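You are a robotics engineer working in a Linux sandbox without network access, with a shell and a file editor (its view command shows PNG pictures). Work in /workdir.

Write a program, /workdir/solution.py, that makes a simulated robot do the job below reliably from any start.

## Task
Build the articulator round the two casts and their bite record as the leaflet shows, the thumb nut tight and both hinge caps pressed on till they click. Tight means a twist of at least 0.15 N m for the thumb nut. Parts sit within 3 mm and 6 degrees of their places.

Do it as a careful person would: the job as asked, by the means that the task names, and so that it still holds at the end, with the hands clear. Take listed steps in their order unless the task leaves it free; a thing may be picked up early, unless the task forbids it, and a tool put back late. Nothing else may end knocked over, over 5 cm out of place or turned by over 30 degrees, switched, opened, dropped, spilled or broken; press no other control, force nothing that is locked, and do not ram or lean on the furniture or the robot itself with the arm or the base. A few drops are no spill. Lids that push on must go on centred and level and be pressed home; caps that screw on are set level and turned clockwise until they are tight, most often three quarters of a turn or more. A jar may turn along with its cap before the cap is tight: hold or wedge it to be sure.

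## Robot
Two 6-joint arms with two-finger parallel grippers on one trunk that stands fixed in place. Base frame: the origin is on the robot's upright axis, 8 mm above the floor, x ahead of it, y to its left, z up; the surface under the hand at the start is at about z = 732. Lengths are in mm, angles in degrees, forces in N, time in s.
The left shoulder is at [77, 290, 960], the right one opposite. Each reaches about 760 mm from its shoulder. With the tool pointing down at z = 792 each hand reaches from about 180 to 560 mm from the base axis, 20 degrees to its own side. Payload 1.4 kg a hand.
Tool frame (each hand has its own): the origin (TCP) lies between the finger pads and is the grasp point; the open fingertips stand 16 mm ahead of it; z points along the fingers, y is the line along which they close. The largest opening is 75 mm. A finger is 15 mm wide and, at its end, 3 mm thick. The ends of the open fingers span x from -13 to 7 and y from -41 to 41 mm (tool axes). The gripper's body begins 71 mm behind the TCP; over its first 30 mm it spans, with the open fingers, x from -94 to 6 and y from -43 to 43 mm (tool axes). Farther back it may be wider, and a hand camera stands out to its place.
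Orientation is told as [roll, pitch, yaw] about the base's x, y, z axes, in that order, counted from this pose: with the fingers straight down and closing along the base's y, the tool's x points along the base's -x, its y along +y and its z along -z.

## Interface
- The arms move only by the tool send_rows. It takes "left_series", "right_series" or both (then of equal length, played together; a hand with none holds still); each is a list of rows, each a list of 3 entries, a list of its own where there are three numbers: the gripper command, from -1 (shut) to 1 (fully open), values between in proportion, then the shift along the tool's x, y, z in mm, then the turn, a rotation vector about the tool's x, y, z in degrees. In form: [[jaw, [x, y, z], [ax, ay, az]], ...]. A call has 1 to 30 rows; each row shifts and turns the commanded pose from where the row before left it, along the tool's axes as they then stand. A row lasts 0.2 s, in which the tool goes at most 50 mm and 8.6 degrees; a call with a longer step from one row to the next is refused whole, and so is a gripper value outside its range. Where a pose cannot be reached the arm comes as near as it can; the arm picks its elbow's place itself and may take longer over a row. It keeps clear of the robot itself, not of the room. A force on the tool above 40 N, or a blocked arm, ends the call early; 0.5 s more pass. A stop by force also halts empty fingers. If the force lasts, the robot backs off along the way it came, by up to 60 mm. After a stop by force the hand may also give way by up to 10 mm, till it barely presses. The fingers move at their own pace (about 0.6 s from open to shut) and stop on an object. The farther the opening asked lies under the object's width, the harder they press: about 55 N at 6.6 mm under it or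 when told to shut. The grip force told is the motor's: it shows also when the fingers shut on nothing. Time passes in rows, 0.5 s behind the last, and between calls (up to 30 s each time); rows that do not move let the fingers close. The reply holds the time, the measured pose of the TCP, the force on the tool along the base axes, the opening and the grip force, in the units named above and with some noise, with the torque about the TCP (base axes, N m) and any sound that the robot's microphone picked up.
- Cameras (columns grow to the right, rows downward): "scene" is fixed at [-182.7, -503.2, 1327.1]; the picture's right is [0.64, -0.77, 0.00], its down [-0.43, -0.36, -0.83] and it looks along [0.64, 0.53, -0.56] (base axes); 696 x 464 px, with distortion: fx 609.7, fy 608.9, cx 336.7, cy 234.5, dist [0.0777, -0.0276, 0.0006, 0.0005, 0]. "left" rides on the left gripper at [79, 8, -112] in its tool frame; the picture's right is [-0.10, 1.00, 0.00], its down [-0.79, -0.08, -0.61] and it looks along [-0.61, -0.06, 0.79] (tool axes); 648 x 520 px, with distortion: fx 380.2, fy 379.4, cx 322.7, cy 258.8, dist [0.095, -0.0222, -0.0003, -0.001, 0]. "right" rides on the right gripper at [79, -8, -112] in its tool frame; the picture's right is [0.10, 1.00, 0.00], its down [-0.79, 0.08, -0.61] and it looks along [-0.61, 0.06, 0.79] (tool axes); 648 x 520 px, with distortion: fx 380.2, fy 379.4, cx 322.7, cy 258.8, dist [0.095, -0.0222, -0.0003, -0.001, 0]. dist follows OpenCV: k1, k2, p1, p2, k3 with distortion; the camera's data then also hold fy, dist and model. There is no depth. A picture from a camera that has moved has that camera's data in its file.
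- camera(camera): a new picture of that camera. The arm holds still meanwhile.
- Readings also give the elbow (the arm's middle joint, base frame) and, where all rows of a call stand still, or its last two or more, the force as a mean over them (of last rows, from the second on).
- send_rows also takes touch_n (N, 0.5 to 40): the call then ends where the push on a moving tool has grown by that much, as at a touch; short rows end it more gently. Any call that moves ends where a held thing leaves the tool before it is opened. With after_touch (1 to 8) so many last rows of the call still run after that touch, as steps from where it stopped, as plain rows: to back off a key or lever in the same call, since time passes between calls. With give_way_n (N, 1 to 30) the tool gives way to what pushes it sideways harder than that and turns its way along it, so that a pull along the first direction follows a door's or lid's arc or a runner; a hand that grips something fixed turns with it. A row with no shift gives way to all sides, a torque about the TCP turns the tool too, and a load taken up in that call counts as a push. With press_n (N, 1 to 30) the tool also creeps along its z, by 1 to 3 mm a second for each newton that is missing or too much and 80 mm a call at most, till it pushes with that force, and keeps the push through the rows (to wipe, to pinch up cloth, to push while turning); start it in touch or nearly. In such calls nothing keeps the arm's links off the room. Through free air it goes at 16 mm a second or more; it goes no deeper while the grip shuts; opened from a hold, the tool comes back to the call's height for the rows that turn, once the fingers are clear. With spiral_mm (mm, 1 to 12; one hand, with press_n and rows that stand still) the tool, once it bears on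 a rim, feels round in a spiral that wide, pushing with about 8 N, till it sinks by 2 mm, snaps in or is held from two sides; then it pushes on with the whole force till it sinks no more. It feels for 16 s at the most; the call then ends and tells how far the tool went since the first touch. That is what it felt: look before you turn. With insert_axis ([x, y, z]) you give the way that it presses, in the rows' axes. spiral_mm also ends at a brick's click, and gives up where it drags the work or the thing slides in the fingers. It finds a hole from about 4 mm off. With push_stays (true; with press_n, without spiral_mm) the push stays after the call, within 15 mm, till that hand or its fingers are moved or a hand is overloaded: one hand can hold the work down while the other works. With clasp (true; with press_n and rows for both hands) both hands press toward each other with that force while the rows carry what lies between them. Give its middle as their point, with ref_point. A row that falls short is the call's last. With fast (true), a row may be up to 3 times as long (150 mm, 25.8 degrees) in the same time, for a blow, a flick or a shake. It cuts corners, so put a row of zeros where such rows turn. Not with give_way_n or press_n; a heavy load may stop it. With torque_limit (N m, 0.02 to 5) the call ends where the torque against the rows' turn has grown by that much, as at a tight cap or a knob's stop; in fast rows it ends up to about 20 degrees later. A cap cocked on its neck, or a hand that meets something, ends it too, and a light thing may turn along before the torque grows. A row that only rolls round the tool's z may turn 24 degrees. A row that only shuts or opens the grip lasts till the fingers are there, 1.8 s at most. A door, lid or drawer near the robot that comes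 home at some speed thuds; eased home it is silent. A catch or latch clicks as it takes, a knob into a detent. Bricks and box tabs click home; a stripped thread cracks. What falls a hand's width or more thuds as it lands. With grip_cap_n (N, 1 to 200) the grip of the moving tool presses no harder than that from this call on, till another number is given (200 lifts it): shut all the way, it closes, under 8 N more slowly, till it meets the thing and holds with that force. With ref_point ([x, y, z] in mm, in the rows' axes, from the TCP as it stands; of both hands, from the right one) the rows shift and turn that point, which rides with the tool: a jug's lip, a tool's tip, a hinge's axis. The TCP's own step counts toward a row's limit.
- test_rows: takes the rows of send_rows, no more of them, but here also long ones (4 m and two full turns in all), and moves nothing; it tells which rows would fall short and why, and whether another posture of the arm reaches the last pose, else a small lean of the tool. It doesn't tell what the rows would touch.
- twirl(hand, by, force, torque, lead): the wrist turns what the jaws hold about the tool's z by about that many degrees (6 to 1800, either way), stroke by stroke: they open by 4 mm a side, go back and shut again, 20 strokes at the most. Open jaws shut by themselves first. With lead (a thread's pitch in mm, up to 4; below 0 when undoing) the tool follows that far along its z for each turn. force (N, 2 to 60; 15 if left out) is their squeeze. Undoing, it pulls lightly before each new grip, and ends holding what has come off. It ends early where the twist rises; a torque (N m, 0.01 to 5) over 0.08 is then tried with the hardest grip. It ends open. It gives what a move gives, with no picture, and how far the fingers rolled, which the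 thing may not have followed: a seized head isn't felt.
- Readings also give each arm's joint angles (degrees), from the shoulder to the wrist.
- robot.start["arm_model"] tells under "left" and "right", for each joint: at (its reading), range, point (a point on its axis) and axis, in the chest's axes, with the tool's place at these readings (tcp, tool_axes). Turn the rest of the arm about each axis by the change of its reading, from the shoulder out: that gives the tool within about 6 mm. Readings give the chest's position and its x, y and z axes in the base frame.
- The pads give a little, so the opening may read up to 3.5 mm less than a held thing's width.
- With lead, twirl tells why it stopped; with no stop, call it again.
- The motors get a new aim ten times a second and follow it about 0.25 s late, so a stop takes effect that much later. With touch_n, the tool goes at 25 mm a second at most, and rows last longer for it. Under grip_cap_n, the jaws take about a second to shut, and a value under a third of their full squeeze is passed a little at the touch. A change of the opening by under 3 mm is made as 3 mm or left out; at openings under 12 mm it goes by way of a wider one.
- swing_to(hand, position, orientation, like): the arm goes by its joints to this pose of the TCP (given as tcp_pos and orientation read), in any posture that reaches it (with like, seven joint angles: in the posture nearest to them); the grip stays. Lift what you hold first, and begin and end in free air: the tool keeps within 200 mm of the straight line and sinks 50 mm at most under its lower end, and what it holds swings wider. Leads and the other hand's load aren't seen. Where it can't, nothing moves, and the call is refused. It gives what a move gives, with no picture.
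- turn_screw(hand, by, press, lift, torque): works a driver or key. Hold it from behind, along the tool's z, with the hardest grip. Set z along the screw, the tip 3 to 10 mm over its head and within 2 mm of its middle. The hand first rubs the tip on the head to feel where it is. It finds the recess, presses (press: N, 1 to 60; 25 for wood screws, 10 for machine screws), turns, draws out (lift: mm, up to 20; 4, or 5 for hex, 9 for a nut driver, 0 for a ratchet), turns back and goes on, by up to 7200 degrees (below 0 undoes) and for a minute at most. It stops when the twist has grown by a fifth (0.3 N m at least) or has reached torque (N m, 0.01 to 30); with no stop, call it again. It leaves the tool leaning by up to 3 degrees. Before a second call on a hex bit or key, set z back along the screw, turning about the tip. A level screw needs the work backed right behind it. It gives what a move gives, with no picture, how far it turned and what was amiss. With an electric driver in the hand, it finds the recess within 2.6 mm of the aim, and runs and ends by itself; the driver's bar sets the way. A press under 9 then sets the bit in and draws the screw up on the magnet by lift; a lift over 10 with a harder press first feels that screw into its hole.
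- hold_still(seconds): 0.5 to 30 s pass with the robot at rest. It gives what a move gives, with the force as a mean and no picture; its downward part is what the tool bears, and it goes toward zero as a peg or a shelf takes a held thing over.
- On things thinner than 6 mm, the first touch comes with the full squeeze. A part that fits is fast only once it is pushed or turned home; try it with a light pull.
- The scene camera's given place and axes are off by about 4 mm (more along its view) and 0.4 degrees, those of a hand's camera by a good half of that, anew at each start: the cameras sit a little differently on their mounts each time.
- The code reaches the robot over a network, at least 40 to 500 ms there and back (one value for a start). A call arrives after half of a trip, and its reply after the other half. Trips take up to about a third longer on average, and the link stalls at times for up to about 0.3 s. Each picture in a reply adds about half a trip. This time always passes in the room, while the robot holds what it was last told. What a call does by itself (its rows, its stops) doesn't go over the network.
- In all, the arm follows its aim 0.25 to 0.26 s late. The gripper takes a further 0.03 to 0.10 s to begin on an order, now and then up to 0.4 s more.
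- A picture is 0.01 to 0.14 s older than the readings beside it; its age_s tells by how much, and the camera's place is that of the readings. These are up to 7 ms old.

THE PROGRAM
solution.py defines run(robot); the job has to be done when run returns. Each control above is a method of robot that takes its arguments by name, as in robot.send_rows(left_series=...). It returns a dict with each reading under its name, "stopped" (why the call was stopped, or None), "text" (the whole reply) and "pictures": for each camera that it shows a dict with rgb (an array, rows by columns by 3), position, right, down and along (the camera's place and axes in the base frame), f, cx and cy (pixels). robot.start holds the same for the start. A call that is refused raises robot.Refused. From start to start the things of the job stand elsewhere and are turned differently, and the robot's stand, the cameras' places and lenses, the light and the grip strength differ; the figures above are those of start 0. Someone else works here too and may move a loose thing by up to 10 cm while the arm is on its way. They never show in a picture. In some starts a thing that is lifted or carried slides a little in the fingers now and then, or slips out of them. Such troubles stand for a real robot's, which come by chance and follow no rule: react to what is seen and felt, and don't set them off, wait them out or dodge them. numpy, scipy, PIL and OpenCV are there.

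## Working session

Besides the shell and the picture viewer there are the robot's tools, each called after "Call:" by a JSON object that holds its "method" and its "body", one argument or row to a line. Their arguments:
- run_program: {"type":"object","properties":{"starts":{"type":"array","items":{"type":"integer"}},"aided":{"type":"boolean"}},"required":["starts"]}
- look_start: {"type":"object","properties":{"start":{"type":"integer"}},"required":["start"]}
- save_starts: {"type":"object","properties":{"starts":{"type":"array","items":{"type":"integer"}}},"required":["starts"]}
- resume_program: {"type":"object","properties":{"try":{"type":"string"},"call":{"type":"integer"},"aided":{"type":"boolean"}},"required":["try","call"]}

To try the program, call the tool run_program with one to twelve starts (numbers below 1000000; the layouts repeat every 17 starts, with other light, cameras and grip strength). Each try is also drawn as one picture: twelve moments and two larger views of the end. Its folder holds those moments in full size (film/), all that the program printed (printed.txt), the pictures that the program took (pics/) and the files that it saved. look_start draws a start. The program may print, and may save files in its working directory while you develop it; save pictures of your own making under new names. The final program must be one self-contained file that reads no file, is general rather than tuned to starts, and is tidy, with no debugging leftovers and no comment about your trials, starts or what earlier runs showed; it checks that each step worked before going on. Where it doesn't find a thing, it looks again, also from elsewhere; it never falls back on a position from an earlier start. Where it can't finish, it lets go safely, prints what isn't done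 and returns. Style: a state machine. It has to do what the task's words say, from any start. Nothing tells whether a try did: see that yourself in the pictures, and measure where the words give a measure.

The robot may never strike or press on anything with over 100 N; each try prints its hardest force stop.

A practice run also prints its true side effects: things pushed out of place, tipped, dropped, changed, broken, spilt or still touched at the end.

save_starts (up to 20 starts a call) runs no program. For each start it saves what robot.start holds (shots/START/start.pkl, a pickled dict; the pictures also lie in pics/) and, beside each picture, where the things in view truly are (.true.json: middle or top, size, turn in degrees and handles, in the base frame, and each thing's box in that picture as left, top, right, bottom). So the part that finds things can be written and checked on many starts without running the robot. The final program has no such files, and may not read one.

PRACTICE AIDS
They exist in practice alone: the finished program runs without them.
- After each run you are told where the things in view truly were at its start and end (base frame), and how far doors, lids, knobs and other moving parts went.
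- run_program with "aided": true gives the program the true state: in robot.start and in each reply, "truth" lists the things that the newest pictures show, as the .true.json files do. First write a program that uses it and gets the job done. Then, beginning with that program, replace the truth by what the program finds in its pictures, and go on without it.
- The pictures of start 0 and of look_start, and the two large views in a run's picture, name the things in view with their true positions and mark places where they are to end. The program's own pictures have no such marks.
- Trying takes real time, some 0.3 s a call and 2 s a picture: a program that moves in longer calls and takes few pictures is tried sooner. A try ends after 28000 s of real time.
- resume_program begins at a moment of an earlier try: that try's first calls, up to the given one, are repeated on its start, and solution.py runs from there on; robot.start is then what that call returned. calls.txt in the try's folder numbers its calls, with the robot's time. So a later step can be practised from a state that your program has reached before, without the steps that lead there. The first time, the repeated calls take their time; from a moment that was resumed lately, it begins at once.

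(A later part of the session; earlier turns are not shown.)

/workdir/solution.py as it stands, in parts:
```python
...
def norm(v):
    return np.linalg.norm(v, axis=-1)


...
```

View /workdir/runs/049_start3005/film.png

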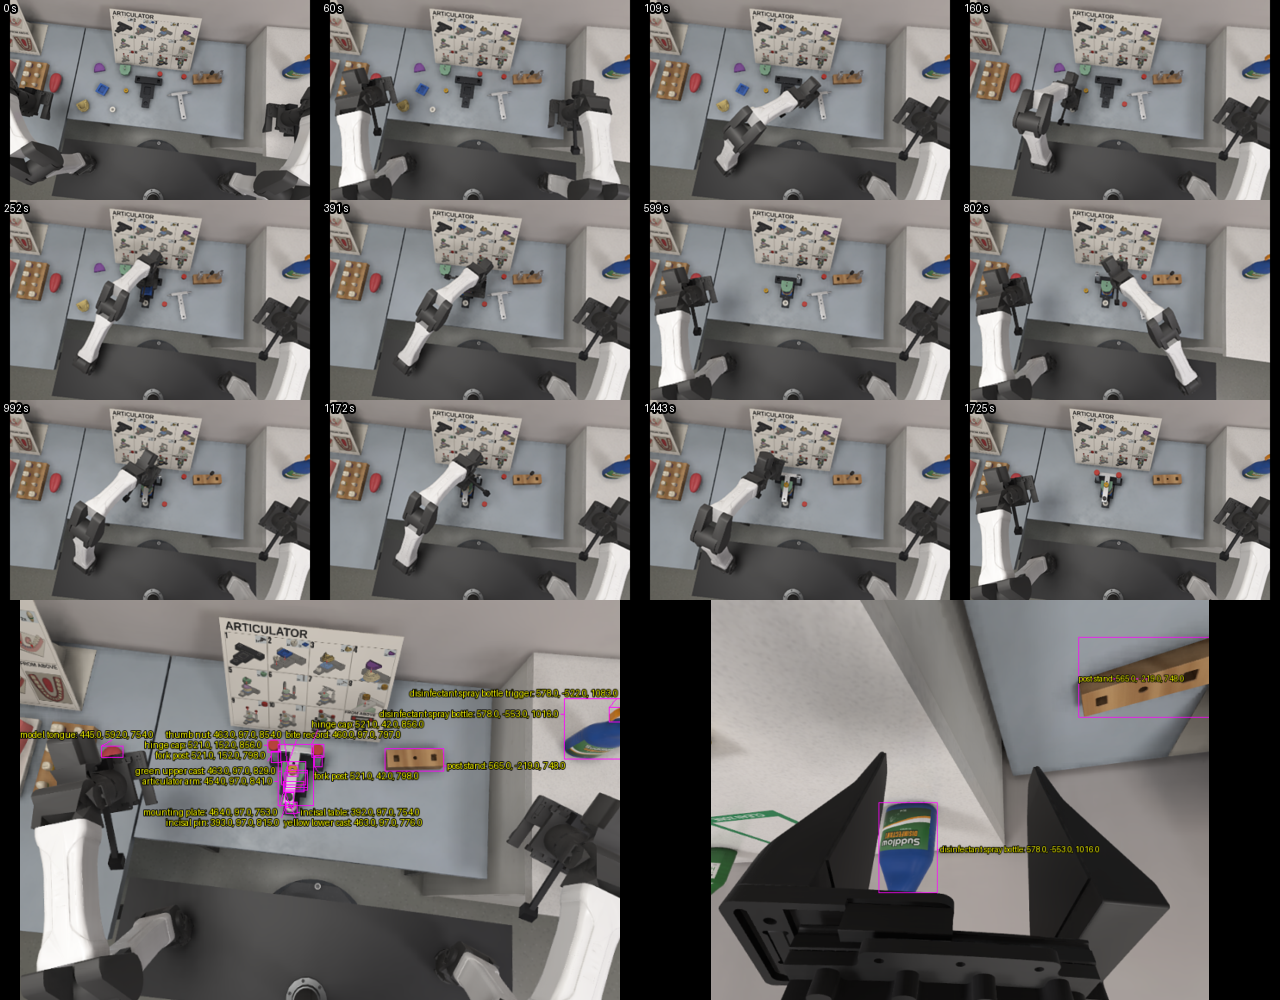

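```bash
cd /workdir && wc -l src/*.py && cat src/j_job.py
```

```text
   118 src/a_geometry.py
   154 src/b_shape.py
   211 src/c_parts.py
   247 src/d_view.py
    67 src/e_kinematics.py
   124 src/f_belief.py
   188 src/g_hand.py
   428 src/h_world.py
   116 src/hh_hunt.py
   380 src/i_planner.py
   649 src/j_job.py
  2682 total
# ---------------------------------------------------------------------------
# The job: each state does one thing, checks it, and names the state to follow
# ---------------------------------------------------------------------------

VIEWPOINTS = ((330, 90, 1005, 0, 15), (380, 60, 1010, 0, 28), (290, 80, 990, 0, 0), (290, 300, 990, 0, 0),
              (370, 290, 1030, 0, 27), (400, 370, 1030, 20, 20))
SWINGS = (0, -15, 15, -28)                          # degrees by which the viewpoints are turned, survey by survey
NEAR, FAR = (150, 210), (270, 220, 170)             # mm between the fingers and what the camera looks at
PECKS = ((0, 0), (0, 0), (0.9, 0), (-0.9, 0), (0, 0.9), (0, -0.9),
         (0, 0), (1.2, 1.2), (-1.2, -1.2), (-1.2, 1.2), (1.2, -1.2))
DIP = np.array([0, 0.45, 0, 0, 0, 0])
WITH_PLAY = (LOWER_CAST, RECORD, UPPER_CAST, ARM, NUT, CAP)
WELL_SEATED, JUST_SEATED = (2.2, 4.0), (3.0, 6.0)   # mm and degrees
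MOST_SETBACKS, MOST_VISITS = 10, 60
MOST_TURNS, MOST_RETIGHTENINGS = 10, 3
BEARING_DOWN, DRAWING = 8.0, 4.0                    # N
BINDING, TIGHT = 0.17, 0.42                         # N m as read, of which about 0.1 is the joints' friction


def viewpoints(side, swing):
    return [pose((x, side * y, z), rot("z", side * (yaw + swing)) @ rot("y", -tilt) @ DOWNWARD)
            for x, y, z, yaw, tilt in VIEWPOINTS]


class Job:
    def __init__(self, robot):
        self.robot, self.world = robot, World(robot)
        self.hand = self.world.left
        self.part = self.move = self.touch = self.stroke = None
        self.retightenings = 0
        self.visits, self.setbacks, self.silent_presses = (collections.Counter() for _ in range(3))

    def run(self):
        state = self.prepare
        while state:
            self.visits[state.__name__, self.part] += 1
            if self.visits[state.__name__, self.part] > MOST_VISITS:
                state = self.finish
            try:
                self.listen()
                state = state()
            except (Setback, self.robot.Refused) as trouble:
                print(f"{state.__name__}, {self.part.name if self.part else 'bench'}: {trouble}")
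                self.setbacks[self.part] += 1
                if state in (self.approach, self.grip, self.insert):
                    self.part.mishaps[self.move.hand, self.move.grip, self.move.tilt] += 1.5
                state = self.recover if self.setbacks[self.part] <= MOST_SETBACKS + 3 else self.finish

    # What is at hand

    @property
    def due(self):
        return next((part for part in self.world.parts if not part.done), None)

    @property
    def held(self):
        return self.part if self.part and self.part.parent is self.hand.tool else None

    @property
    def emptied(self):
        return self.held and self.hand.gap < self.move.grip.width / 3

    @property
    def target(self):
        if self.move.stopover:
            return self.move.stopover[0].placed @ self.move.stopover[1]
        return self.world.seat_of(self.part)

    @property
    def mouth(self):
        return self.mouth_of(self.move.stopover[0] if self.move.stopover else self.world.frame)

    @property
    def lead(self):
        return apply(self.part.rest, self.part.kind.lead)

    @property
    def lead_in_view(self):
        _, down, along = apply(inverse(self.hand.camera.rest), self.lead)
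        return abs(down) < 0.58 * along

    @property
    def height(self):
        return self.height_over(self.target)

    @property
    def skew(self):
        """How far the upper cast is turned against the arm."""
        return wrap(yaw_of(self.world.named["upper cast"].placed) - yaw_of(self.world.named["arm"].placed))

    @property
    def askew(self):
        return abs(self.skew) > 2.8 and self.retightenings < MOST_RETIGHTENINGS

    def mouth_of(self, holder):
        return {self.world.bench: 0, self.world.stand: 25}.get(holder, self.part.kind.mouth)

    def height_over(self, place):
        return apply(self.part.placed - place, self.part.kind.lead)[2]

    def holding_at(self, height, aside=(0, 0)):
        return shifted(self.target, (*aside, height)) @ inverse(self.part.rest)

    def listen(self):
        """A cap clicks as it goes home, and pops as it comes off."""
        caps = [part for part in self.world.parts if part.kind is CAP]
        while self.hand.sounds:
            clicked = self.hand.sounds.pop(0) != "pop"
            if self.part in caps:
                self.part.fastened = clicked
                print(f"the {self.part.name} has {'clicked' if clicked else 'come off'}")
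            elif not clicked:
                for cap in caps:
                    cap.fastened = False

    def accept(self):
        part = self.part
        limits = WELL_SEATED if self.setbacks[part] < 2 else JUST_SEATED
        part.set_on = part.parent is self.world.frame and (part.fastened or part.sits(self.world.seat_of(part), limits))
        return part.set_on

    # Movements

    def travel(self, hand, joints):
        hand.synchronise()
        if np.abs(joints - hand.joints).max() > 1:
            held = self.held if hand is self.hand else None
            for leg in Room(self.world, hand, [held], other_joints=hand.other.joints).way(joints, held):
                hand.follow(leg)

    def go_to(self, tool):
        self.travel(self.hand, self.hand.joints_for(tool))

    def take_over(self, hand, opening):
        self.travel(hand.other, PARKED)
        self.hand = hand
        if hand.opening != opening:
            hand.set_jaws(opening)

    def rise(self, by):
        hand, tool = self.hand, self.hand.tool.placed
        goal = withdrawn(tool, by) if hand.opening else shifted(tool, by * UP)
        hand.follow(hand.line(hand.joints, within_range(hand.joints_for(goal)), 6))

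    def watch(self, complaint):
        """Complains unless the part shows where it should be, or something stands in front of it."""
        sight = self.world.look(self.hand)
        if self.part not in (*sight.confirmed, *sight.screened) or self.emptied:
            raise Setback(complaint)
        return sight

    def look_round(self, point, distances=NEAR):
        for hand in (self.hand, self.hand.other):
            for tool in Room(self.world, hand).vantages(point, distances):
                self.take_over(hand, WIDE_OPEN)
                self.go_to(tool)
                yield self.world.look(hand)

    def look_from_aside(self):
        """Only the free hand's camera shows well how the held part lies along the other camera's line of sight."""
        other, lead, sights = self.hand.other, apply(self.part.placed, self.part.kind.lead), []
        self.world.belief.loosen(self.part, self.part.possible(in_fingers(self.part.rest, SLIDING / 50)), 1.0)
        with contextlib.suppress(Setback):
            for tool in Room(self.world, other, other_joints=self.hand.joints).vantages(lead, NEAR):
                self.travel(other, other.joints_for(tool))
                sights.append(self.world.look(other))
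        self.travel(other, PARKED)
        return sights

    def track_down(self, sights):
        """Where the sights seem to show the part fallen, looks closer; tells whether it is there."""
        world, part = self.world, self.part
        placed = Hunt(world, part, sights).find()
        if placed is not None:
            placed = Hunt(world, part, sights + list(self.look_round(apply(placed, part.shape.middle)))).confirm(placed)
        if placed is not None and not part.found:
            world.settle(part, placed)
        return part.found

    def touch_down(self):
        """Sets the shut fingers' tips on the part; gives the point of them that bears."""
        def tips(above):
            return touching(touch.attitude, self.part.middle + touch.spot + above * UP)

        touch, hand, tip = self.touch, self.touch.hand, fingertip(self.touch.attitude)
        self.take_over(hand, HALF_OPEN)
        self.go_to(tips(16))
        self.watch("it is not under the fingers")
        hand.set_jaws(0, 30)
        hand.settle(tips(5), tip, slack=1.5)
        for above in (1, -1.5):
            hand.creep(tips(above), tip, free=False)
        return tip

    def lift_off(self):
        self.hand.relax()
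        self.rise(20)
        self.hand.set_jaws(HALF_OPEN)

    def take_hold(self):
        """From now on the part rides with the tool; the fingers have squared and centred it."""
        part, move, tool = self.part, self.move, self.hand.tool
        missed = to_twist(inverse(tool.placed @ pose(PAD)) @ part.placed @ move.pick @ pose(PAD))
        rest = pose(PAD) @ from_twist(missed * [1, 0, 1, 0, 1, 0]) @ pose(-PAD) @ inverse(move.place)
        move.origin = part.parent, part.rest @ move.pick @ inverse(move.place)
        part.attach(tool, rest, in_fingers(rest, spread([0.6, 0.4, 0.5], [0.7, 1.5, 0.8])))

    def give_up_hold(self):
        parent = self.move.stopover[0] if self.move.stopover else self.world.frame
        self.part.attach(parent, inverse(parent.placed) @ self.part.placed, spread([0.6, 0.6, 1.0], 1.2))
        self.part.lie_flat()

    def set_down(self):
        """Lowers the held part onto whatever lies under it."""
        room, skin = Room(self.world, self.hand, [self.part]), apply(self.part.placed, self.part.shape.skin)
        drop = next((drop for drop in range(0, 400, 2) if room.distances(skin - drop * UP).min() < 1), 0)
        self.hand.synchronise()
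        self.hand.glide(shifted(self.hand.tool.placed, -drop * UP), free=False)

    def align(self, gate, aside):
        """Poises the part so that a dip of the shoulder alone takes it through the height gate."""
        def poised():
            return hand.tool_at(hand.joints_for(self.holding_at(gate, aside)) - DIP)

        hand = self.hand
        for _ in range(3):
            off = hand.missing(poised(), self.lead)
            hand.settle(poised(), self.lead, 1 if norm(off[:3]) < 6 else 3)
            if norm(off[:3]) < 6 and norm(off[3:]) < np.radians(2):
                return
            self.watch("it is not seen in the fingers")

    def lower(self, gate, aside):
        """Goes down in steps, the smallest where the part may meet something, and pushes only where it stops."""
        push, goal, lowest = 0.0, gate - 1, self.height
        while push < 6 and self.height > -4 and not self.part.fastened:
            self.hand.creep(self.holding_at(goal, aside), self.lead, -push * UP, free=False)
            self.listen()
            push, lowest = push + 2.5 if lowest - self.height < 1 else 0, min(lowest, self.height)
            goal = self.height - (5 if self.part.kind.proud + 2 < self.height < self.mouth - 4 else 2.5)
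        self.hand.relax()
        self.world.jostle()

    def centre(self, watched, offset=np.eye(4)):
        """Eases what the fingers hold, with more force where it sticks, till the watched parts lie about their places."""
        hand, force = self.hand, NO_FORCE
        for clear in (1, 1.2, 2, 2.5, 3, 3):
            shifts, turns, _ = zip(*(part.misfit(self.world.frame.placed @ offset @ part.seat) for part in watched))
            shift, middle = np.mean(shifts, 0), np.mean([part.middle for part in watched], 0)
            if norm(shift[:2]) < 1 and abs(turns[0]) < min(2, 100 / watched[0].shape.radius):
                break
            lift = np.clip(clear - shift[2], 0, 2)
            goal = pose(middle - shift * [1, 1, 0] + lift * UP, rot("z", -turns[0])) @ pose(-middle) @ hand.tool.placed
            hand.creep(goal, PAD, force, free=False)
            if not self.held:
                force = np.clip(force + hand.missing(goal, PAD)[:3] * [0.7, 0.7, 0], -5, 5)
                hand.relax()
            self.world.jostle(0.3)
            self.world.look(hand)

    # States: finding and fetching

    def prepare(self):
        for hand in self.world.hands:
            self.travel(hand, PARKED)
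            for opening in (WIDE_OPEN / 2, WIDE_OPEN):
                hand.set_jaws(opening)
                self.world.study_fingers(hand)
        return self.survey

    def survey(self):
        """Both hands look over the bench; only a good fit of the frame shows that a hand's errors have been learnt."""
        def look_from(hand, tools):
            for tool in tools:
                self.take_over(hand, WIDE_OPEN)
                self.go_to(tool)
                best[hand] = max(best[hand], world.look(hand).confirmed.get(world.frame, 0))

        world, tried, best = self.world, self.visits["survey", None], collections.Counter()
        for hand in world.hands:
            look_from(hand, viewpoints(SIDE[hand.name], SWINGS[(tried - 1) % len(SWINGS)]))
        if world.site is None:
            print("the frame is nowhere to be seen")
            return self.start_afresh if tried < 2 * len(SWINGS) else self.finish
        for hand in world.hands:
            if best[hand] < SURE_FIT:
                look_from(hand, Room(world, hand).vantages(world.frame.middle, FAR))
        world.site = world.frame.placed
        return self.start_afresh if min(best.values()) < SURE_FIT and tried < 3 else self.choose

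    def start_afresh(self):
        self.world = World(self.robot)
        self.hand, reply = self.world.left, self.robot.hold_still(seconds=0.5)
        for hand in self.world.hands:
            hand.take(reply)
        return self.prepare

    def choose(self):
        """A part that is missing is sought at once, and again when its turn has come."""
        world = self.world
        missing = (thing for thing in (world.frame, *world.parts) if not thing.found)
        self.part = next((thing for thing in missing if thing is world.frame or not self.visits["search", thing]), self.due)
        if self.part is None:
            return self.inspect
        if not self.part.found:
            return self.search
        if not self.part.set_on:
            return self.look_ahead
        return self.reach_nut if self.part.kind is NUT else self.press

    def look_ahead(self):
        """A loose part that the growing articulator would wall in is put aside beforehand."""
        world = self.world
        for i, part in enumerate(world.parts):
            if part.found and part.parent is world.bench and part is not self.part:
                later = Planner(world, part, to_come=world.parts[:i])
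                if cheapest(later.picks) > 12:
                    picks = Planner(world, part).picks
                    self.move = cheapest(picks) < cheapest(later.picks) - 6 and later.next_move(picks)
                    if self.move:
                        self.part = part
                        return self.approach
        return self.plan

    def plan(self):
        self.move = Planner(self.world, self.part).next_move()
< truncated lines 339-347 >
...t part]
        nearest = sorted(loose, key=lambda other: norm(other.middle - part.middle))[:3]
        for others in (others for count in (1, 2, 3) for others in itertools.combinations(nearest, count)):
            without = Planner(world, part, others)
            if without.picks or without.drag():
                planner = Planner(world, others[0])
                self.move = planner.picks and planner.next_move(planner.picks)
                if self.move:
                    self.part = others[0]
                    return self.approach
        raise Setback("no grasp takes it to its seat")

    def draw(self):
        part, tip = self.part, self.touch_down()
        hand, start = self.hand, self.hand.tool.placed
        hand.lean([hand.joints], DRAWING, tip)
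        goal = hand.joints_for(shifted(hand.tool.placed, self.touch.shift))
        hand.follow(hand.line(hand.joints, goal, 4), -DRAWING * UP, tip, free=False)
        drawn = shifted(part.placed, apply(hand.tool.placed - start, tip) * [1, 1, 0])
        part.rest = inverse(part.parent.placed) @ drawn
        part.unsettle()
        self.lift_off()
        self.watch("it did not follow the fingers")
        return self.choose

    def approach(self):
        part, move = self.part, self.move
        self.take_over(move.hand, move.grip.opening)
        planned = part.placed
        self.go_to(withdrawn(planned @ move.pick, hover(part.shape, planned, planned @ move.pick)))
        self.watch("it is no longer there")
        change = to_twist(inverse(planned @ move.pick) @ part.placed @ move.pick)
        return self.choose if norm(change[:3]) > 6 or norm(change[3:]) > np.radians(8) else self.grip

    def grip(self):
        part, move, hand = self.part, self.move, self.hand
        clear = hover(part.shape, part.placed, part.placed @ move.pick)
        hand.settle(withdrawn(part.placed @ move.pick, clear - 2), slack=4)
        hand.glide(withdrawn(part.placed @ move.pick, 5), 6)
        self.watch("it is not between the fingers")
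        if norm(hand.missing(part.placed @ move.pick, PAD)[[0, 1, 5]] * [1, 1, 30]) > 12:
            raise Setback("it has moved")
        hand.settle(part.placed @ move.pick, slack=1.2)
        if norm(hand.missing(part.placed @ move.pick, PAD)[:3]) > 4:
            raise Setback("the fingers do not get round it")
        hand.set_jaws(0, part.kind.squeeze)
        if not -5 < hand.gap - move.grip.width < 4:
            raise Setback(f"the fingers closed to {hand.gap} mm")
        self.take_hold()
        return self.lift

    def lift(self):
        holder, rest = self.move.origin
        self.rise(np.clip(self.mouth_of(holder) + 25 - self.height_over(holder.placed @ rest), 10, 120))
        self.watch("it did not come up with the fingers")
        return self.carry if self.height_over(holder.placed @ rest) > self.mouth_of(holder) + 12 else self.lift

    def carry(self):
        part, move = self.part, self.move
        slide = to_twist(pose(-PAD) @ part.rest @ move.place @ pose(PAD))
        if norm(slide * [1, 1, 1, 40, 40, 40]) > 5:
            if Room(self.world, self.hand, [part]).cost(self.holding_at(0), self.mouth + 15, move.grip.opening) > 14:
                return self.turn_back
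        return self.bring

    def turn_back(self):
        """The part is put down to be gripped anew."""
        self.move.stopover = Planner(self.world, self.part).resting_place(self.move)
        return self.bring

    def bring(self):
        self.go_to(self.holding_at(self.mouth + 15))
        assured = self.watch("it is not seen in the fingers").shows_articulator or self.move.stopover
        if not assured and not any(sight.shows_articulator for sight in self.look_from_aside()):
            self.world.frame.found = False
            raise Setback("the frame is not where it was")
        off = self.hand.missing(self.holding_at(self.mouth + 15), self.lead)
        return self.insert if norm(off * [1, 1, 1, 80, 80, 80]) < 12 else self.carry

    # States: fitting

    def insert(self):
        gate = self.mouth
        for tried, aside in enumerate(PECKS):
            if (tried or not self.lead_in_view) and not any(aside):
                self.look_from_aside()
            self.align(gate, aside)
            self.lower(gate, aside)
            self.watch("it is not seen in the fingers")
            if self.height < self.part.kind.proud:
                return self.release if self.move.stopover or self.part.fastened else self.true_up
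            gate = min(self.height, self.mouth)
        raise Setback("it does not go in")

    def true_up(self):
        if self.part.kind in WITH_PLAY:
            self.centre([self.part])
        return self.release

    def release(self):
        self.give_up_hold()
        self.hand.set_jaws(self.move.grip.opening)
        self.rise(hover(self.part.shape, self.part.placed, self.hand.tool.placed))
        return self.verify

    def verify(self):
        part = self.part
        self.world.jostle(0.5)
        if part in self.world.look(self.hand).confirmed and (self.move.stopover or self.accept()):
            return self.choose
        self.world.belief.loosen(part, part.possible(PLAY), 1.0)
        if not sum(part in sight.confirmed for sight in itertools.islice(self.look_round(part.middle), 2)):
            raise Setback("it is not where it was put")
        if not (self.move.stopover or self.accept()):
            raise Setback("it does not sit right")
        return self.choose

    # States: fastening

    def reach_nut(self):
        self.stroke = stroke = Planner(self.world, self.part).stroke()
        self.take_over(stroke.hand, stroke.opening)
        self.go_to(stroke.tool(self.part.middle + 24 * UP, stroke.halfway))
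        self.watch("it is not on the stud")
        self.hand.glide(stroke.tool(self.part.middle + 4 * UP, stroke.halfway))
        return self.grip_nut

    def grip_nut(self):
        nut, hand, stroke = self.part, self.hand, self.stroke
        yaw = stroke.halfway if nut.fastened else stroke.first - 2 * STROKE_STEP
        hand.follow(stroke.arc(nut.middle + 2 * UP, yaw))
        self.world.jostle()
        self.world.belief.loosen(nut, spread([0, 0, 0.6], 0), 1.0)
        self.watch("it is not on the stud")
        hand.settle(stroke.tool(nut.middle + 1.0 * UP, yaw), slack=2)
        hand.set_jaws(0, nut.kind.squeeze / (2 if nut.fastened else 1))
        if not -4 < hand.gap - nut.kind.grips[0].width < 4:
            raise Setback(f"the fingers closed to {hand.gap} mm")
        if not nut.fastened:
            return self.straighten_cast
        return self.slacken if self.askew else self.centre_arm

    def straighten_cast(self):
        """As long as nothing bears down on it, the upper cast turns along with the nut."""
        stroke = self.stroke
        middle = stroke.middle
        for lift in (1, 2, 3):
            self.world.jostle(0.5)
            self.world.look(self.hand)
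            if -0.5 < self.skew < 3:
                break
            self.hand.follow(stroke.arc(middle + lift * UP, stroke.yaw + 1.3 * (1.5 - self.skew)), free=False)
        return self.tighten

    def tighten(self):
        """Turns on step by step, reading the twist, till the stroke ends or the nut stands against the full twist."""
        nut, hand, stroke = self.part, self.hand, self.stroke
        path = np.array([hand.joints] + stroke.drawn_arc(self.world.place_of(nut)))
        ways = np.tanh((path[np.minimum(np.arange(len(path)) + 8, len(path) - 1)] - np.roll(path, 1, 0)) / 0.02)
        at, twist, wary, firm = 0, 0.0, 0, 0
        hand.lean([hand.joints], BEARING_DOWN)
        while at < len(path) - 1 and not nut.fastened:
            steps = (8, 16, 24) if not wary else (4,) if twist < TIGHT else (1,)
            stops = np.unique(np.minimum(at + np.array(steps), len(path) - 1))
            hand.squeeze = 60 if wary else nut.kind.squeeze
            hand.lean(path[stops] + hand.friction_at(path[at]) * ways[stops], BEARING_DOWN, twist=max(twist - 0.1, 0))
            at, twist = stops[-1], hand.reading("torque")[2]
            wary = 4 if twist > BINDING else max(wary - 1, 0)
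            firm = firm + (3 if twist > TIGHT else 1) if twist > TIGHT - 0.07 else 0
            nut.fastened = firm >= 6
        hand.relax()
        if not nut.fastened:
            return self.open_nut
        print(f"the {nut.name} stands against a twist of {twist:.2f} N m")
        return self.centre_arm

    def open_nut(self):
        self.hand.set_jaws(self.stroke.opening)
        self.stroke.turned += max(self.stroke.first - self.stroke.yaw, 90)
        if self.stroke.turned > MOST_TURNS * 360 and not self.part.fastened:
            self.part.set_on = False
            raise Setback("it does not get tight")
        return self.grip_nut

    def slacken(self):
        """Undoes the nut just enough for the upper cast to come free of the arm."""
        stroke = self.stroke
        self.part.fastened = False
        self.retightenings += 1
        self.hand.squeeze = 60
        self.hand.follow(stroke.arc(stroke.middle + 0.5 * UP, stroke.yaw + 36), free=False)
        self.world.jostle()
        return self.straighten_cast

    def centre_arm(self):
        """The tight nut is a handle for the arm and the upper cast, whose teeth can also push the bite record back."""
        record, *top = (self.world.named[name] for name in ("bite record", "arm", "upper cast"))
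        self.world.jostle(0.5)
        self.world.look(self.hand)
        if self.askew:
            return self.open_nut
        for overshoot in (1.5, 2.3, 3.1):
            stray = max(apply(record.rest - record.seat, [(0, 0, 0), (-22, 0, 0)])[:, :2], key=norm)
            if norm(stray) > 1.6:
                x, y = -overshoot * unit(stray)
                self.centre(top, upright(x, 1.15 * y, 0, -y))
        self.centre(top, upright(0, 0, 0, -self.skew / 6))
        self.hand.set_jaws(self.stroke.opening)
        self.rise(24)
        self.world.jostle()
        self.watch("it is not on the stud")
        return self.choose

    def press(self):
        """Presses the cap with the shut fingers' tips, harder and harder till it clicks."""
        self.touch = min(Planner(self.world, self.part).touches(np.zeros(3)), key=lambda touch: touch.cost, default=None)
        if not self.touch:
            raise Setback("neither hand gets at it")
        tip = self.touch_down()
        for force in range(6, 36, 4):
            self.hand.lean([self.hand.joints], force, tip)
            self.listen()
            if self.part.fastened:
                break
        self.lift_off()
        return self.check_cap

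    def check_cap(self):
        """A cap that gives no click when pressed again, but stands no higher than its seat, has clicked unheard."""
        cap = self.part
        self.world.jostle(0.5)
        self.world.belief.loosen(cap, spread([0, 0, 1.5], 0), 1.0)
        self.watch("it is not on its post")
        self.silent_presses[cap] += not cap.fastened
        if not cap.fastened and self.silent_presses[cap] % 2 == 0:
            cap.fastened = cap.set_on = cap.misfit(self.world.seat_of(cap))[0][2] < 1.3
        if not cap.fastened:
            raise Setback("it did not click")
        return self.choose

    def inspect(self):
        world = self.world
        world.jostle()
        for _ in self.look_round(apply(world.frame.placed, (9, 0, 70))):
            pass
        movable = [part for part in world.parts if part.kind in (RECORD, UPPER_CAST, ARM, NUT, CAP, PIN)]
        if self.visits["inspect", None] > 3 or all(part.sits(world.place_of(part), WELL_SEATED) for part in movable):
            return self.finish
        self.part = world.named["thumb nut"]
        return self.reach_nut

    # States: setbacks and the end

    def recover(self):
        part, hand, world = self.part, self.hand, self.world
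        hand.synchronise()
        if self.held and not self.emptied:
            self.rise(np.clip(self.mouth + 15 - self.height, 10, 100))
            world.belief.loosen(part, part.possible(SLID), 1.0)
            world.look(hand)
            return self.carry if self.setbacks[part] % 2 and world.frame.found else self.turn_back
        if self.held:
            part.attach(world.bench, inverse(world.bench.placed) @ part.placed, ANYWHERE)
            part.found, part.fallen = False, True
        if hand.opening == 0:
            hand.set_jaws(hand.gap + SPARE_OPENING)
        self.rise(30)
        return self.look_again if self.setbacks[part] <= MOST_SETBACKS else self.finish

    def look_again(self):
        """A part that does not show where it should be has been moved; after more than one setback it may have toppled."""
        part = self.part
        if part in self.world.parts and part.parent:
            suspect = part.loose and self.setbacks[part] > 1
            part.unsettle()
            scores = (sight.confirmed.get(part, 0) for sight in self.look_round(part.middle))
            if not (part.found and any(score > (SURE_FIT if suspect else GOOD_FIT) for score in scores)):
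                part.found = part.set_on = part.fastened = False
                part.fallen |= suspect
        return self.choose

    def search(self):
        """Looks round where the thing last was, and from there on all over the bench."""
        world, sought = self.world, self.part
        last = np.r_[(sought if sought.parent else world.frame).middle[:2], world.bench.placed[2, 3]]
        spots = apply(world.site, list(itertools.product((-110, 60, 230), range(-420, 421, 168), [0])))
        for spot in (last, *spots[np.argsort(norm(spots - last))]):
            sights = list(itertools.takewhile(lambda _: not sought.found, self.look_round(spot, FAR)))
            if sought.found or (sought.parent and sought is not world.frame and self.track_down(sights)):
                return self.choose
        print(f"the {sought.name} is nowhere to be seen")
        return self.choose if self.visits["search", sought] < 3 else self.finish

    def finish(self):
        with contextlib.suppress(Setback, self.robot.Refused):
            if self.held:
                self.set_down()
        for hand in (self.hand, self.hand.other):
            try:
                if hand.opening == 0:
                    hand.set_jaws(hand.gap + SPARE_OPENING)
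                self.travel(hand, PARKED)
            except (Setback, self.robot.Refused) as trouble:
                print(f"the {hand.name} hand is not clear: {trouble}")
        for part in self.world.parts:
            if not part.set_on:
                print(f"not done: the {part.name} is not fitted")
            elif not part.done:
                print(f"not done: the {part.name} is not fastened")
            elif not part.sits(self.world.place_of(part), JUST_SEATED):
                print(f"not done: the {part.name} sits off its place")


def run(robot):
    Job(robot).run()
```

```bash
cd /workdir && cp solution.py bak/solution_final_k.py && cat > dev/end049.py <<'EOF'
import numpy as np
# name: frame(x,y,z,turn), table, plate, lower, record, upper, postL, postR, arm, pin, capL, capR, nut
R = {
2010: [(450,104,754,-91),(389,105,761),(460,104,760,89),(459,104,783,-93),(457,104,804,-93),(460,104,836,-92),(518,158,805,-91),(516,48,805,-91),(450,104,848,-91),(389,105,822),(518,158,862),(516,48,862),(461,104,861)],
2011: [(457,44,754,-88),(394,42,761),(466,45,760,92),(465,45,783,-90),(463,44,804,-89),(465,45,836,-88),(521,102,805,-88),(525,-8,805,-88),(456,45,848,-88),(395,42,823),(521,102,863),(525,-8,863),(465,45,861)],
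2012: [(430,2,760,-90),(368,2,767),(439,2,766,-92),(439,2,789,-93),(436,3,810,-91),(439,2,842,-89),(497,57,811,-90),(496,-53,811,-91),(430,2,854,-91),(368,2,828),(497,57,869),(496,-53,869),(439,2,867)],
2013: [(450,63,749,-86),(388,59,756),(459,64,755,-87),(459,64,778,-88),(455,64,799,-89),(458,64,831,-87),(512,122,800,-86),(519,12,800,-87),(448,63,843,-87),(387,60,818),(512,122,858),(519,12,858),(459,64,856)],
2014: [(471,34,746,-94),(410,38,753),(481,34,752,85),(480,34,774,-96),(478,35,796,-96),(480,35,827,-95),(542,85,797,-94),(533,-26,797,-94),(471,35,840,-94),(411,39,814),(542,85,854),(533,-26,854),(481,35,853)],
2015: [(410,91,757,-91),(348,91,764),(419,91,763,-92),(418,90,786,-92),(416,90,807,-90),(418,90,839,-89),(477,144,808,-91),(475,34,808,-91),(409,91,851,-91),(348,91,826),(477,144,866),(475,34,866),(419,90,864)],
2016: [(453,136,757,-90),(391,135,764),(463,136,763,-90),(462,136,786,-91),(459,135,807,-90),(461,135,839,-90),(519,191,808,-89),(520,81,808,-90),(452,136,851,-90),(391,135,826),(519,191,866),(520,81,866),(462,135,864)],
3001: [(410,91,752,-91),(348,91,759),(419,91,758,-92),(418,91,781,-93),(416,90,802,-92),(418,90,834,-93),(477,144,803,-91),(475,35,803,-91),(409,90,846,-91),(348,91,821),(477,144,861),(475,35,861),(418,90,859)],
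3005: [(455,97,747,-90),(392,97,754),(464,97,753,-91),(463,97,776,-93),(460,97,797,-91),(463,97,829,-88),(521,152,798,-90),(521,42,798,-91),(454,97,841,-90),(393,97,815),(521,152,856),(521,42,856),(463,97,854)],
3009: [(402,94,744,-90),(340,94,751),(411,94,750,-91),(411,94,773,-92),(408,94,794,-91),(411,95,826,-91),(468,149,795,-90),(468,40,795,-90),(401,94,838,-90),(339,93,812),(468,149,853),(468,40,853),(411,95,851)],
}
N = dict(table=(-62.5,0,7),plate=(9,0,6),lower=(8.5,0,29),record=(6,0,50),upper=(8.5,0,82),postL=(66,55,51),postR=(66,-55,51),arm=(-1,0,94),pin=(-62.5,0,69),capL=(66,55,109),capR=(66,-55,109),nut=(9,0,107))
for s,(f,*ps) in R.items():
    a=np.radians(f[3]+90); M=np.array([[np.cos(a),-np.sin(a),0],[np.sin(a),np.cos(a),0],[0,0,1]])
    d={n:np.linalg.norm(np.array(p[:3])-f[:3]-M@v) for (n,v),p in zip(N.items(),ps)}
    t={n:abs((p[3]-f[3]+90)%180-90) for n,p in zip(N,ps) if len(p)>3}
    print(s,'worst mm',max(d,key=d.get),round(max(d.values()),1),'worst deg',max(t,key=t.get),max(t.values()))
EOF
python3 dev/end049.py; cat runs/049_start3005/printed.txt; sed -n 1,140p src/f_belief.py; ls dev
```

```text
2010 worst mm nut 2.0 worst deg lower 2
2011 worst mm nut 1.2 worst deg lower 2
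2012 worst mm pin 1.1 worst deg lower 3
2013 worst mm pin 1.5 worst deg record 3
2014 worst mm pin 2.6 worst deg lower 2
2015 worst mm table 1.2 worst deg upper 2
2016 worst mm table 1.1 worst deg lower 1
3001 worst mm nut 1.3 worst deg lower 2
3005 worst mm pin 1.1 worst deg lower 3
3009 worst mm pin 1.5 worst deg lower 2
lift, left post: stopped: stopped in row 12 (left hand): the held thing left the tool; the commanded pose is now the measured one
the thumb nut stands against a twist of 0.51 N m
the left cap has clicked
the right cap has clicked
not done: the left post sits off its place
# ---------------------------------------------------------------------------
# What is known: one Kalman filter over the arms' errors and all poses
# ---------------------------------------------------------------------------

class Belief:
    def __init__(self):
        self.slots, self.doubt = {}, np.zeros((0, 0))

    def loosen(self, node, doubt, keep=0.0):
        """Forgets what is known of a node but for the share keep, and adds the doubt."""
        if node not in self.slots:
            self.slots[node] = slice(len(self.doubt), len(self.doubt) + len(doubt))
            self.doubt = np.pad(self.doubt, (0, len(doubt)))
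        slot = self.slots[node]
        self.doubt[slot] *= keep
        self.doubt[:, slot] *= keep
        self.doubt[slot, slot] += doubt

    def relation(self, observer, node):
        """The node's pose in the observer's axes, and its slopes with respect to all errors."""
        slopes = np.zeros((6, len(self.doubt)))
        for sign, end in ((1, node), (-1, observer)):
            for link, slope in end.slopes():
                slopes[:, self.slots[link]] += sign * slope
        placed = node.placed
        return inverse(observer.placed) @ placed, adjoint(inverse(placed)) @ slopes

    def expect(self, observer, node):
        at, slopes = self.relation(observer, node)
        return at, slopes @ self.doubt @ slopes.T

    def learn(self, observer, node, at, information, pull=0.0, floor=0.0):
        total = np.zeros(len(self.doubt))
        for _ in range(2):
            expected, slopes = self.relation(observer, node)
            shared = self.doubt @ slopes.T
            gain = shared @ np.linalg.inv(np.eye(6) + information @ (slopes @ shared + floor))
            step = gain @ (information @ (to_twist(inverse(expected) @ at) + slopes @ total) + pull) - total
            for link, slot in self.slots.items():
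                link.correct(step[slot])
            total += step
        self.doubt -= gain @ information @ shared.T
        self.doubt = (self.doubt + self.doubt.T) / 2


class Node:
    """A pose that rides on a parent's pose."""

    def __init__(self, belief, parent, rest, doubt):
        self.belief = belief
        self.attach(parent, rest, doubt)

    def attach(self, parent, rest, doubt):
        self.parent, self.rest = parent, rest
        self.belief.loosen(self, doubt)

    @property
    def placed(self):
        return self.parent.placed @ self.rest if self.parent else self.rest

    def slopes(self):
        return [(self, adjoint(self.placed))] + (self.parent.slopes() if self.parent else [])

    def correct(self, step):
        self.rest = self.rest @ from_twist(step)


class Errors:
    def __init__(self, belief, values, deviations):
        self.values = np.array(values, float)
        belief.loosen(self, np.diag(np.square(deviations)))

    def correct(self, step):
        self.values += step


JOINT_OFFSET = (0.6, 0.6, 0.8, 2.5, 2.5, 3.0)
JOINT_SAG = np.array([0, 0.2, 0, 0.3, 0, 0])
JOINT_PLAY = np.array([0.12, 0.05, 0.02, 0.03, 0.08, 0.05])
JOINT_WOBBLE = np.array([0.07, 0.08, 0.1, 0.15, 0.15, 0.2])


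class Linkage:
    """Where an arm's tool truly is, from the motors' readings."""

    def __init__(self, belief, hand, joints):
        self.belief, self.hand, self.joints, self.play = belief, hand, joints, np.zeros(6)
        self.base = Errors(belief, np.zeros(3), np.full(3, 8.0))
        self.offset = Errors(belief, np.zeros(6), JOINT_OFFSET)
        self.sag = Errors(belief, JOINT_SAG, np.full(6, 0.3))
        self.wobble = Errors(belief, np.zeros(6), JOINT_WOBBLE)

    def follow(self, joints):
        step = joints - self.joints
        self.joints, self.play = joints, np.clip(self.play - step, -JOINT_PLAY, JOINT_PLAY)
        keep = 0.97 * np.exp(-np.abs(step).sum() / 40)
        self.wobble.values *= keep
        self.belief.loosen(self.wobble, np.diag(JOINT_WOBBLE ** 2) * (1 - keep ** 2), keep)

    def error(self, joints):
        return self.offset.values + self.sag.values * levers(joints) + self.wobble.values + self.play

    def tool_at(self, joints):
        return shifted(forward(self.hand, joints + self.error(joints)), self.base.values)

    def joints_for(self, tool):
        joints = backward(self.hand, shifted(tool, -self.base.values))
        return joints - self.error(joints - self.offset.values)

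    @property
    def placed(self):
        return self.tool_at(self.joints)

    def twists(self, joints):
        """The tool's twist in the base's axes for a degree of each joint."""
        points, axes, _ = chain(self.hand, joints + self.error(joints))
        return np.radians(np.c_[np.cross(points + self.base.values, axes), axes].T)

    def slopes(self):
        twists = self.twists(self.joints)
        return [(self.base, np.eye(6, 3)), (self.offset, twists), (self.wobble, twists),
                (self.sag, twists * levers(self.joints))]


arm_eval.py
b1.py
b2.py
b3.py
base0.py
boot.py
build.py
calib.py
centring.sh
closeups.py
collect.py
crop.py
drops.py
ed.py
end049.py
fall_test.py
fit_arm.py
fit_finger.py
fit_frame.py
fit_leaf.py
fit_parts.py
flip_test.py
frameP.json
framefits.pkl
gather.py
hunt2.py
hunt_dbg.py
hunt_plan.py
hunt_test.py
joints.py
lag.py
lag2.py
layouts.pkl
layouts.py
lib.py
loc_all.py
loc_test.py
misfits.py
mont.py
nut.py
partsP.json
plan_test.py
plate.py
plot.py
py
refit_arm.py
replay.py
res.sh
snap.py
story.sh
surprises.py
surprises2.py
survey_test.py
t1.py
t53.py
tools.py
tr.py
truth.py
v0049.jpg
v0051.jpg
v0057.jpg
v0068.jpg
v0070.jpg
v0072.jpg
v0073.jpg
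v0075.jpg
v0076.jpg
v0077.jpg
v0079.jpg
v0080.jpg
v0082.jpg
v0247.jpg
v0252.jpg
v0256.jpg
v0258.jpg
wrapper.py
x_aside.py
x_drop.py
x_fine.py
x_move.py
x_nut.py
x_nut2.py
x_nut3.py
x_res.py
x_slip.py
```

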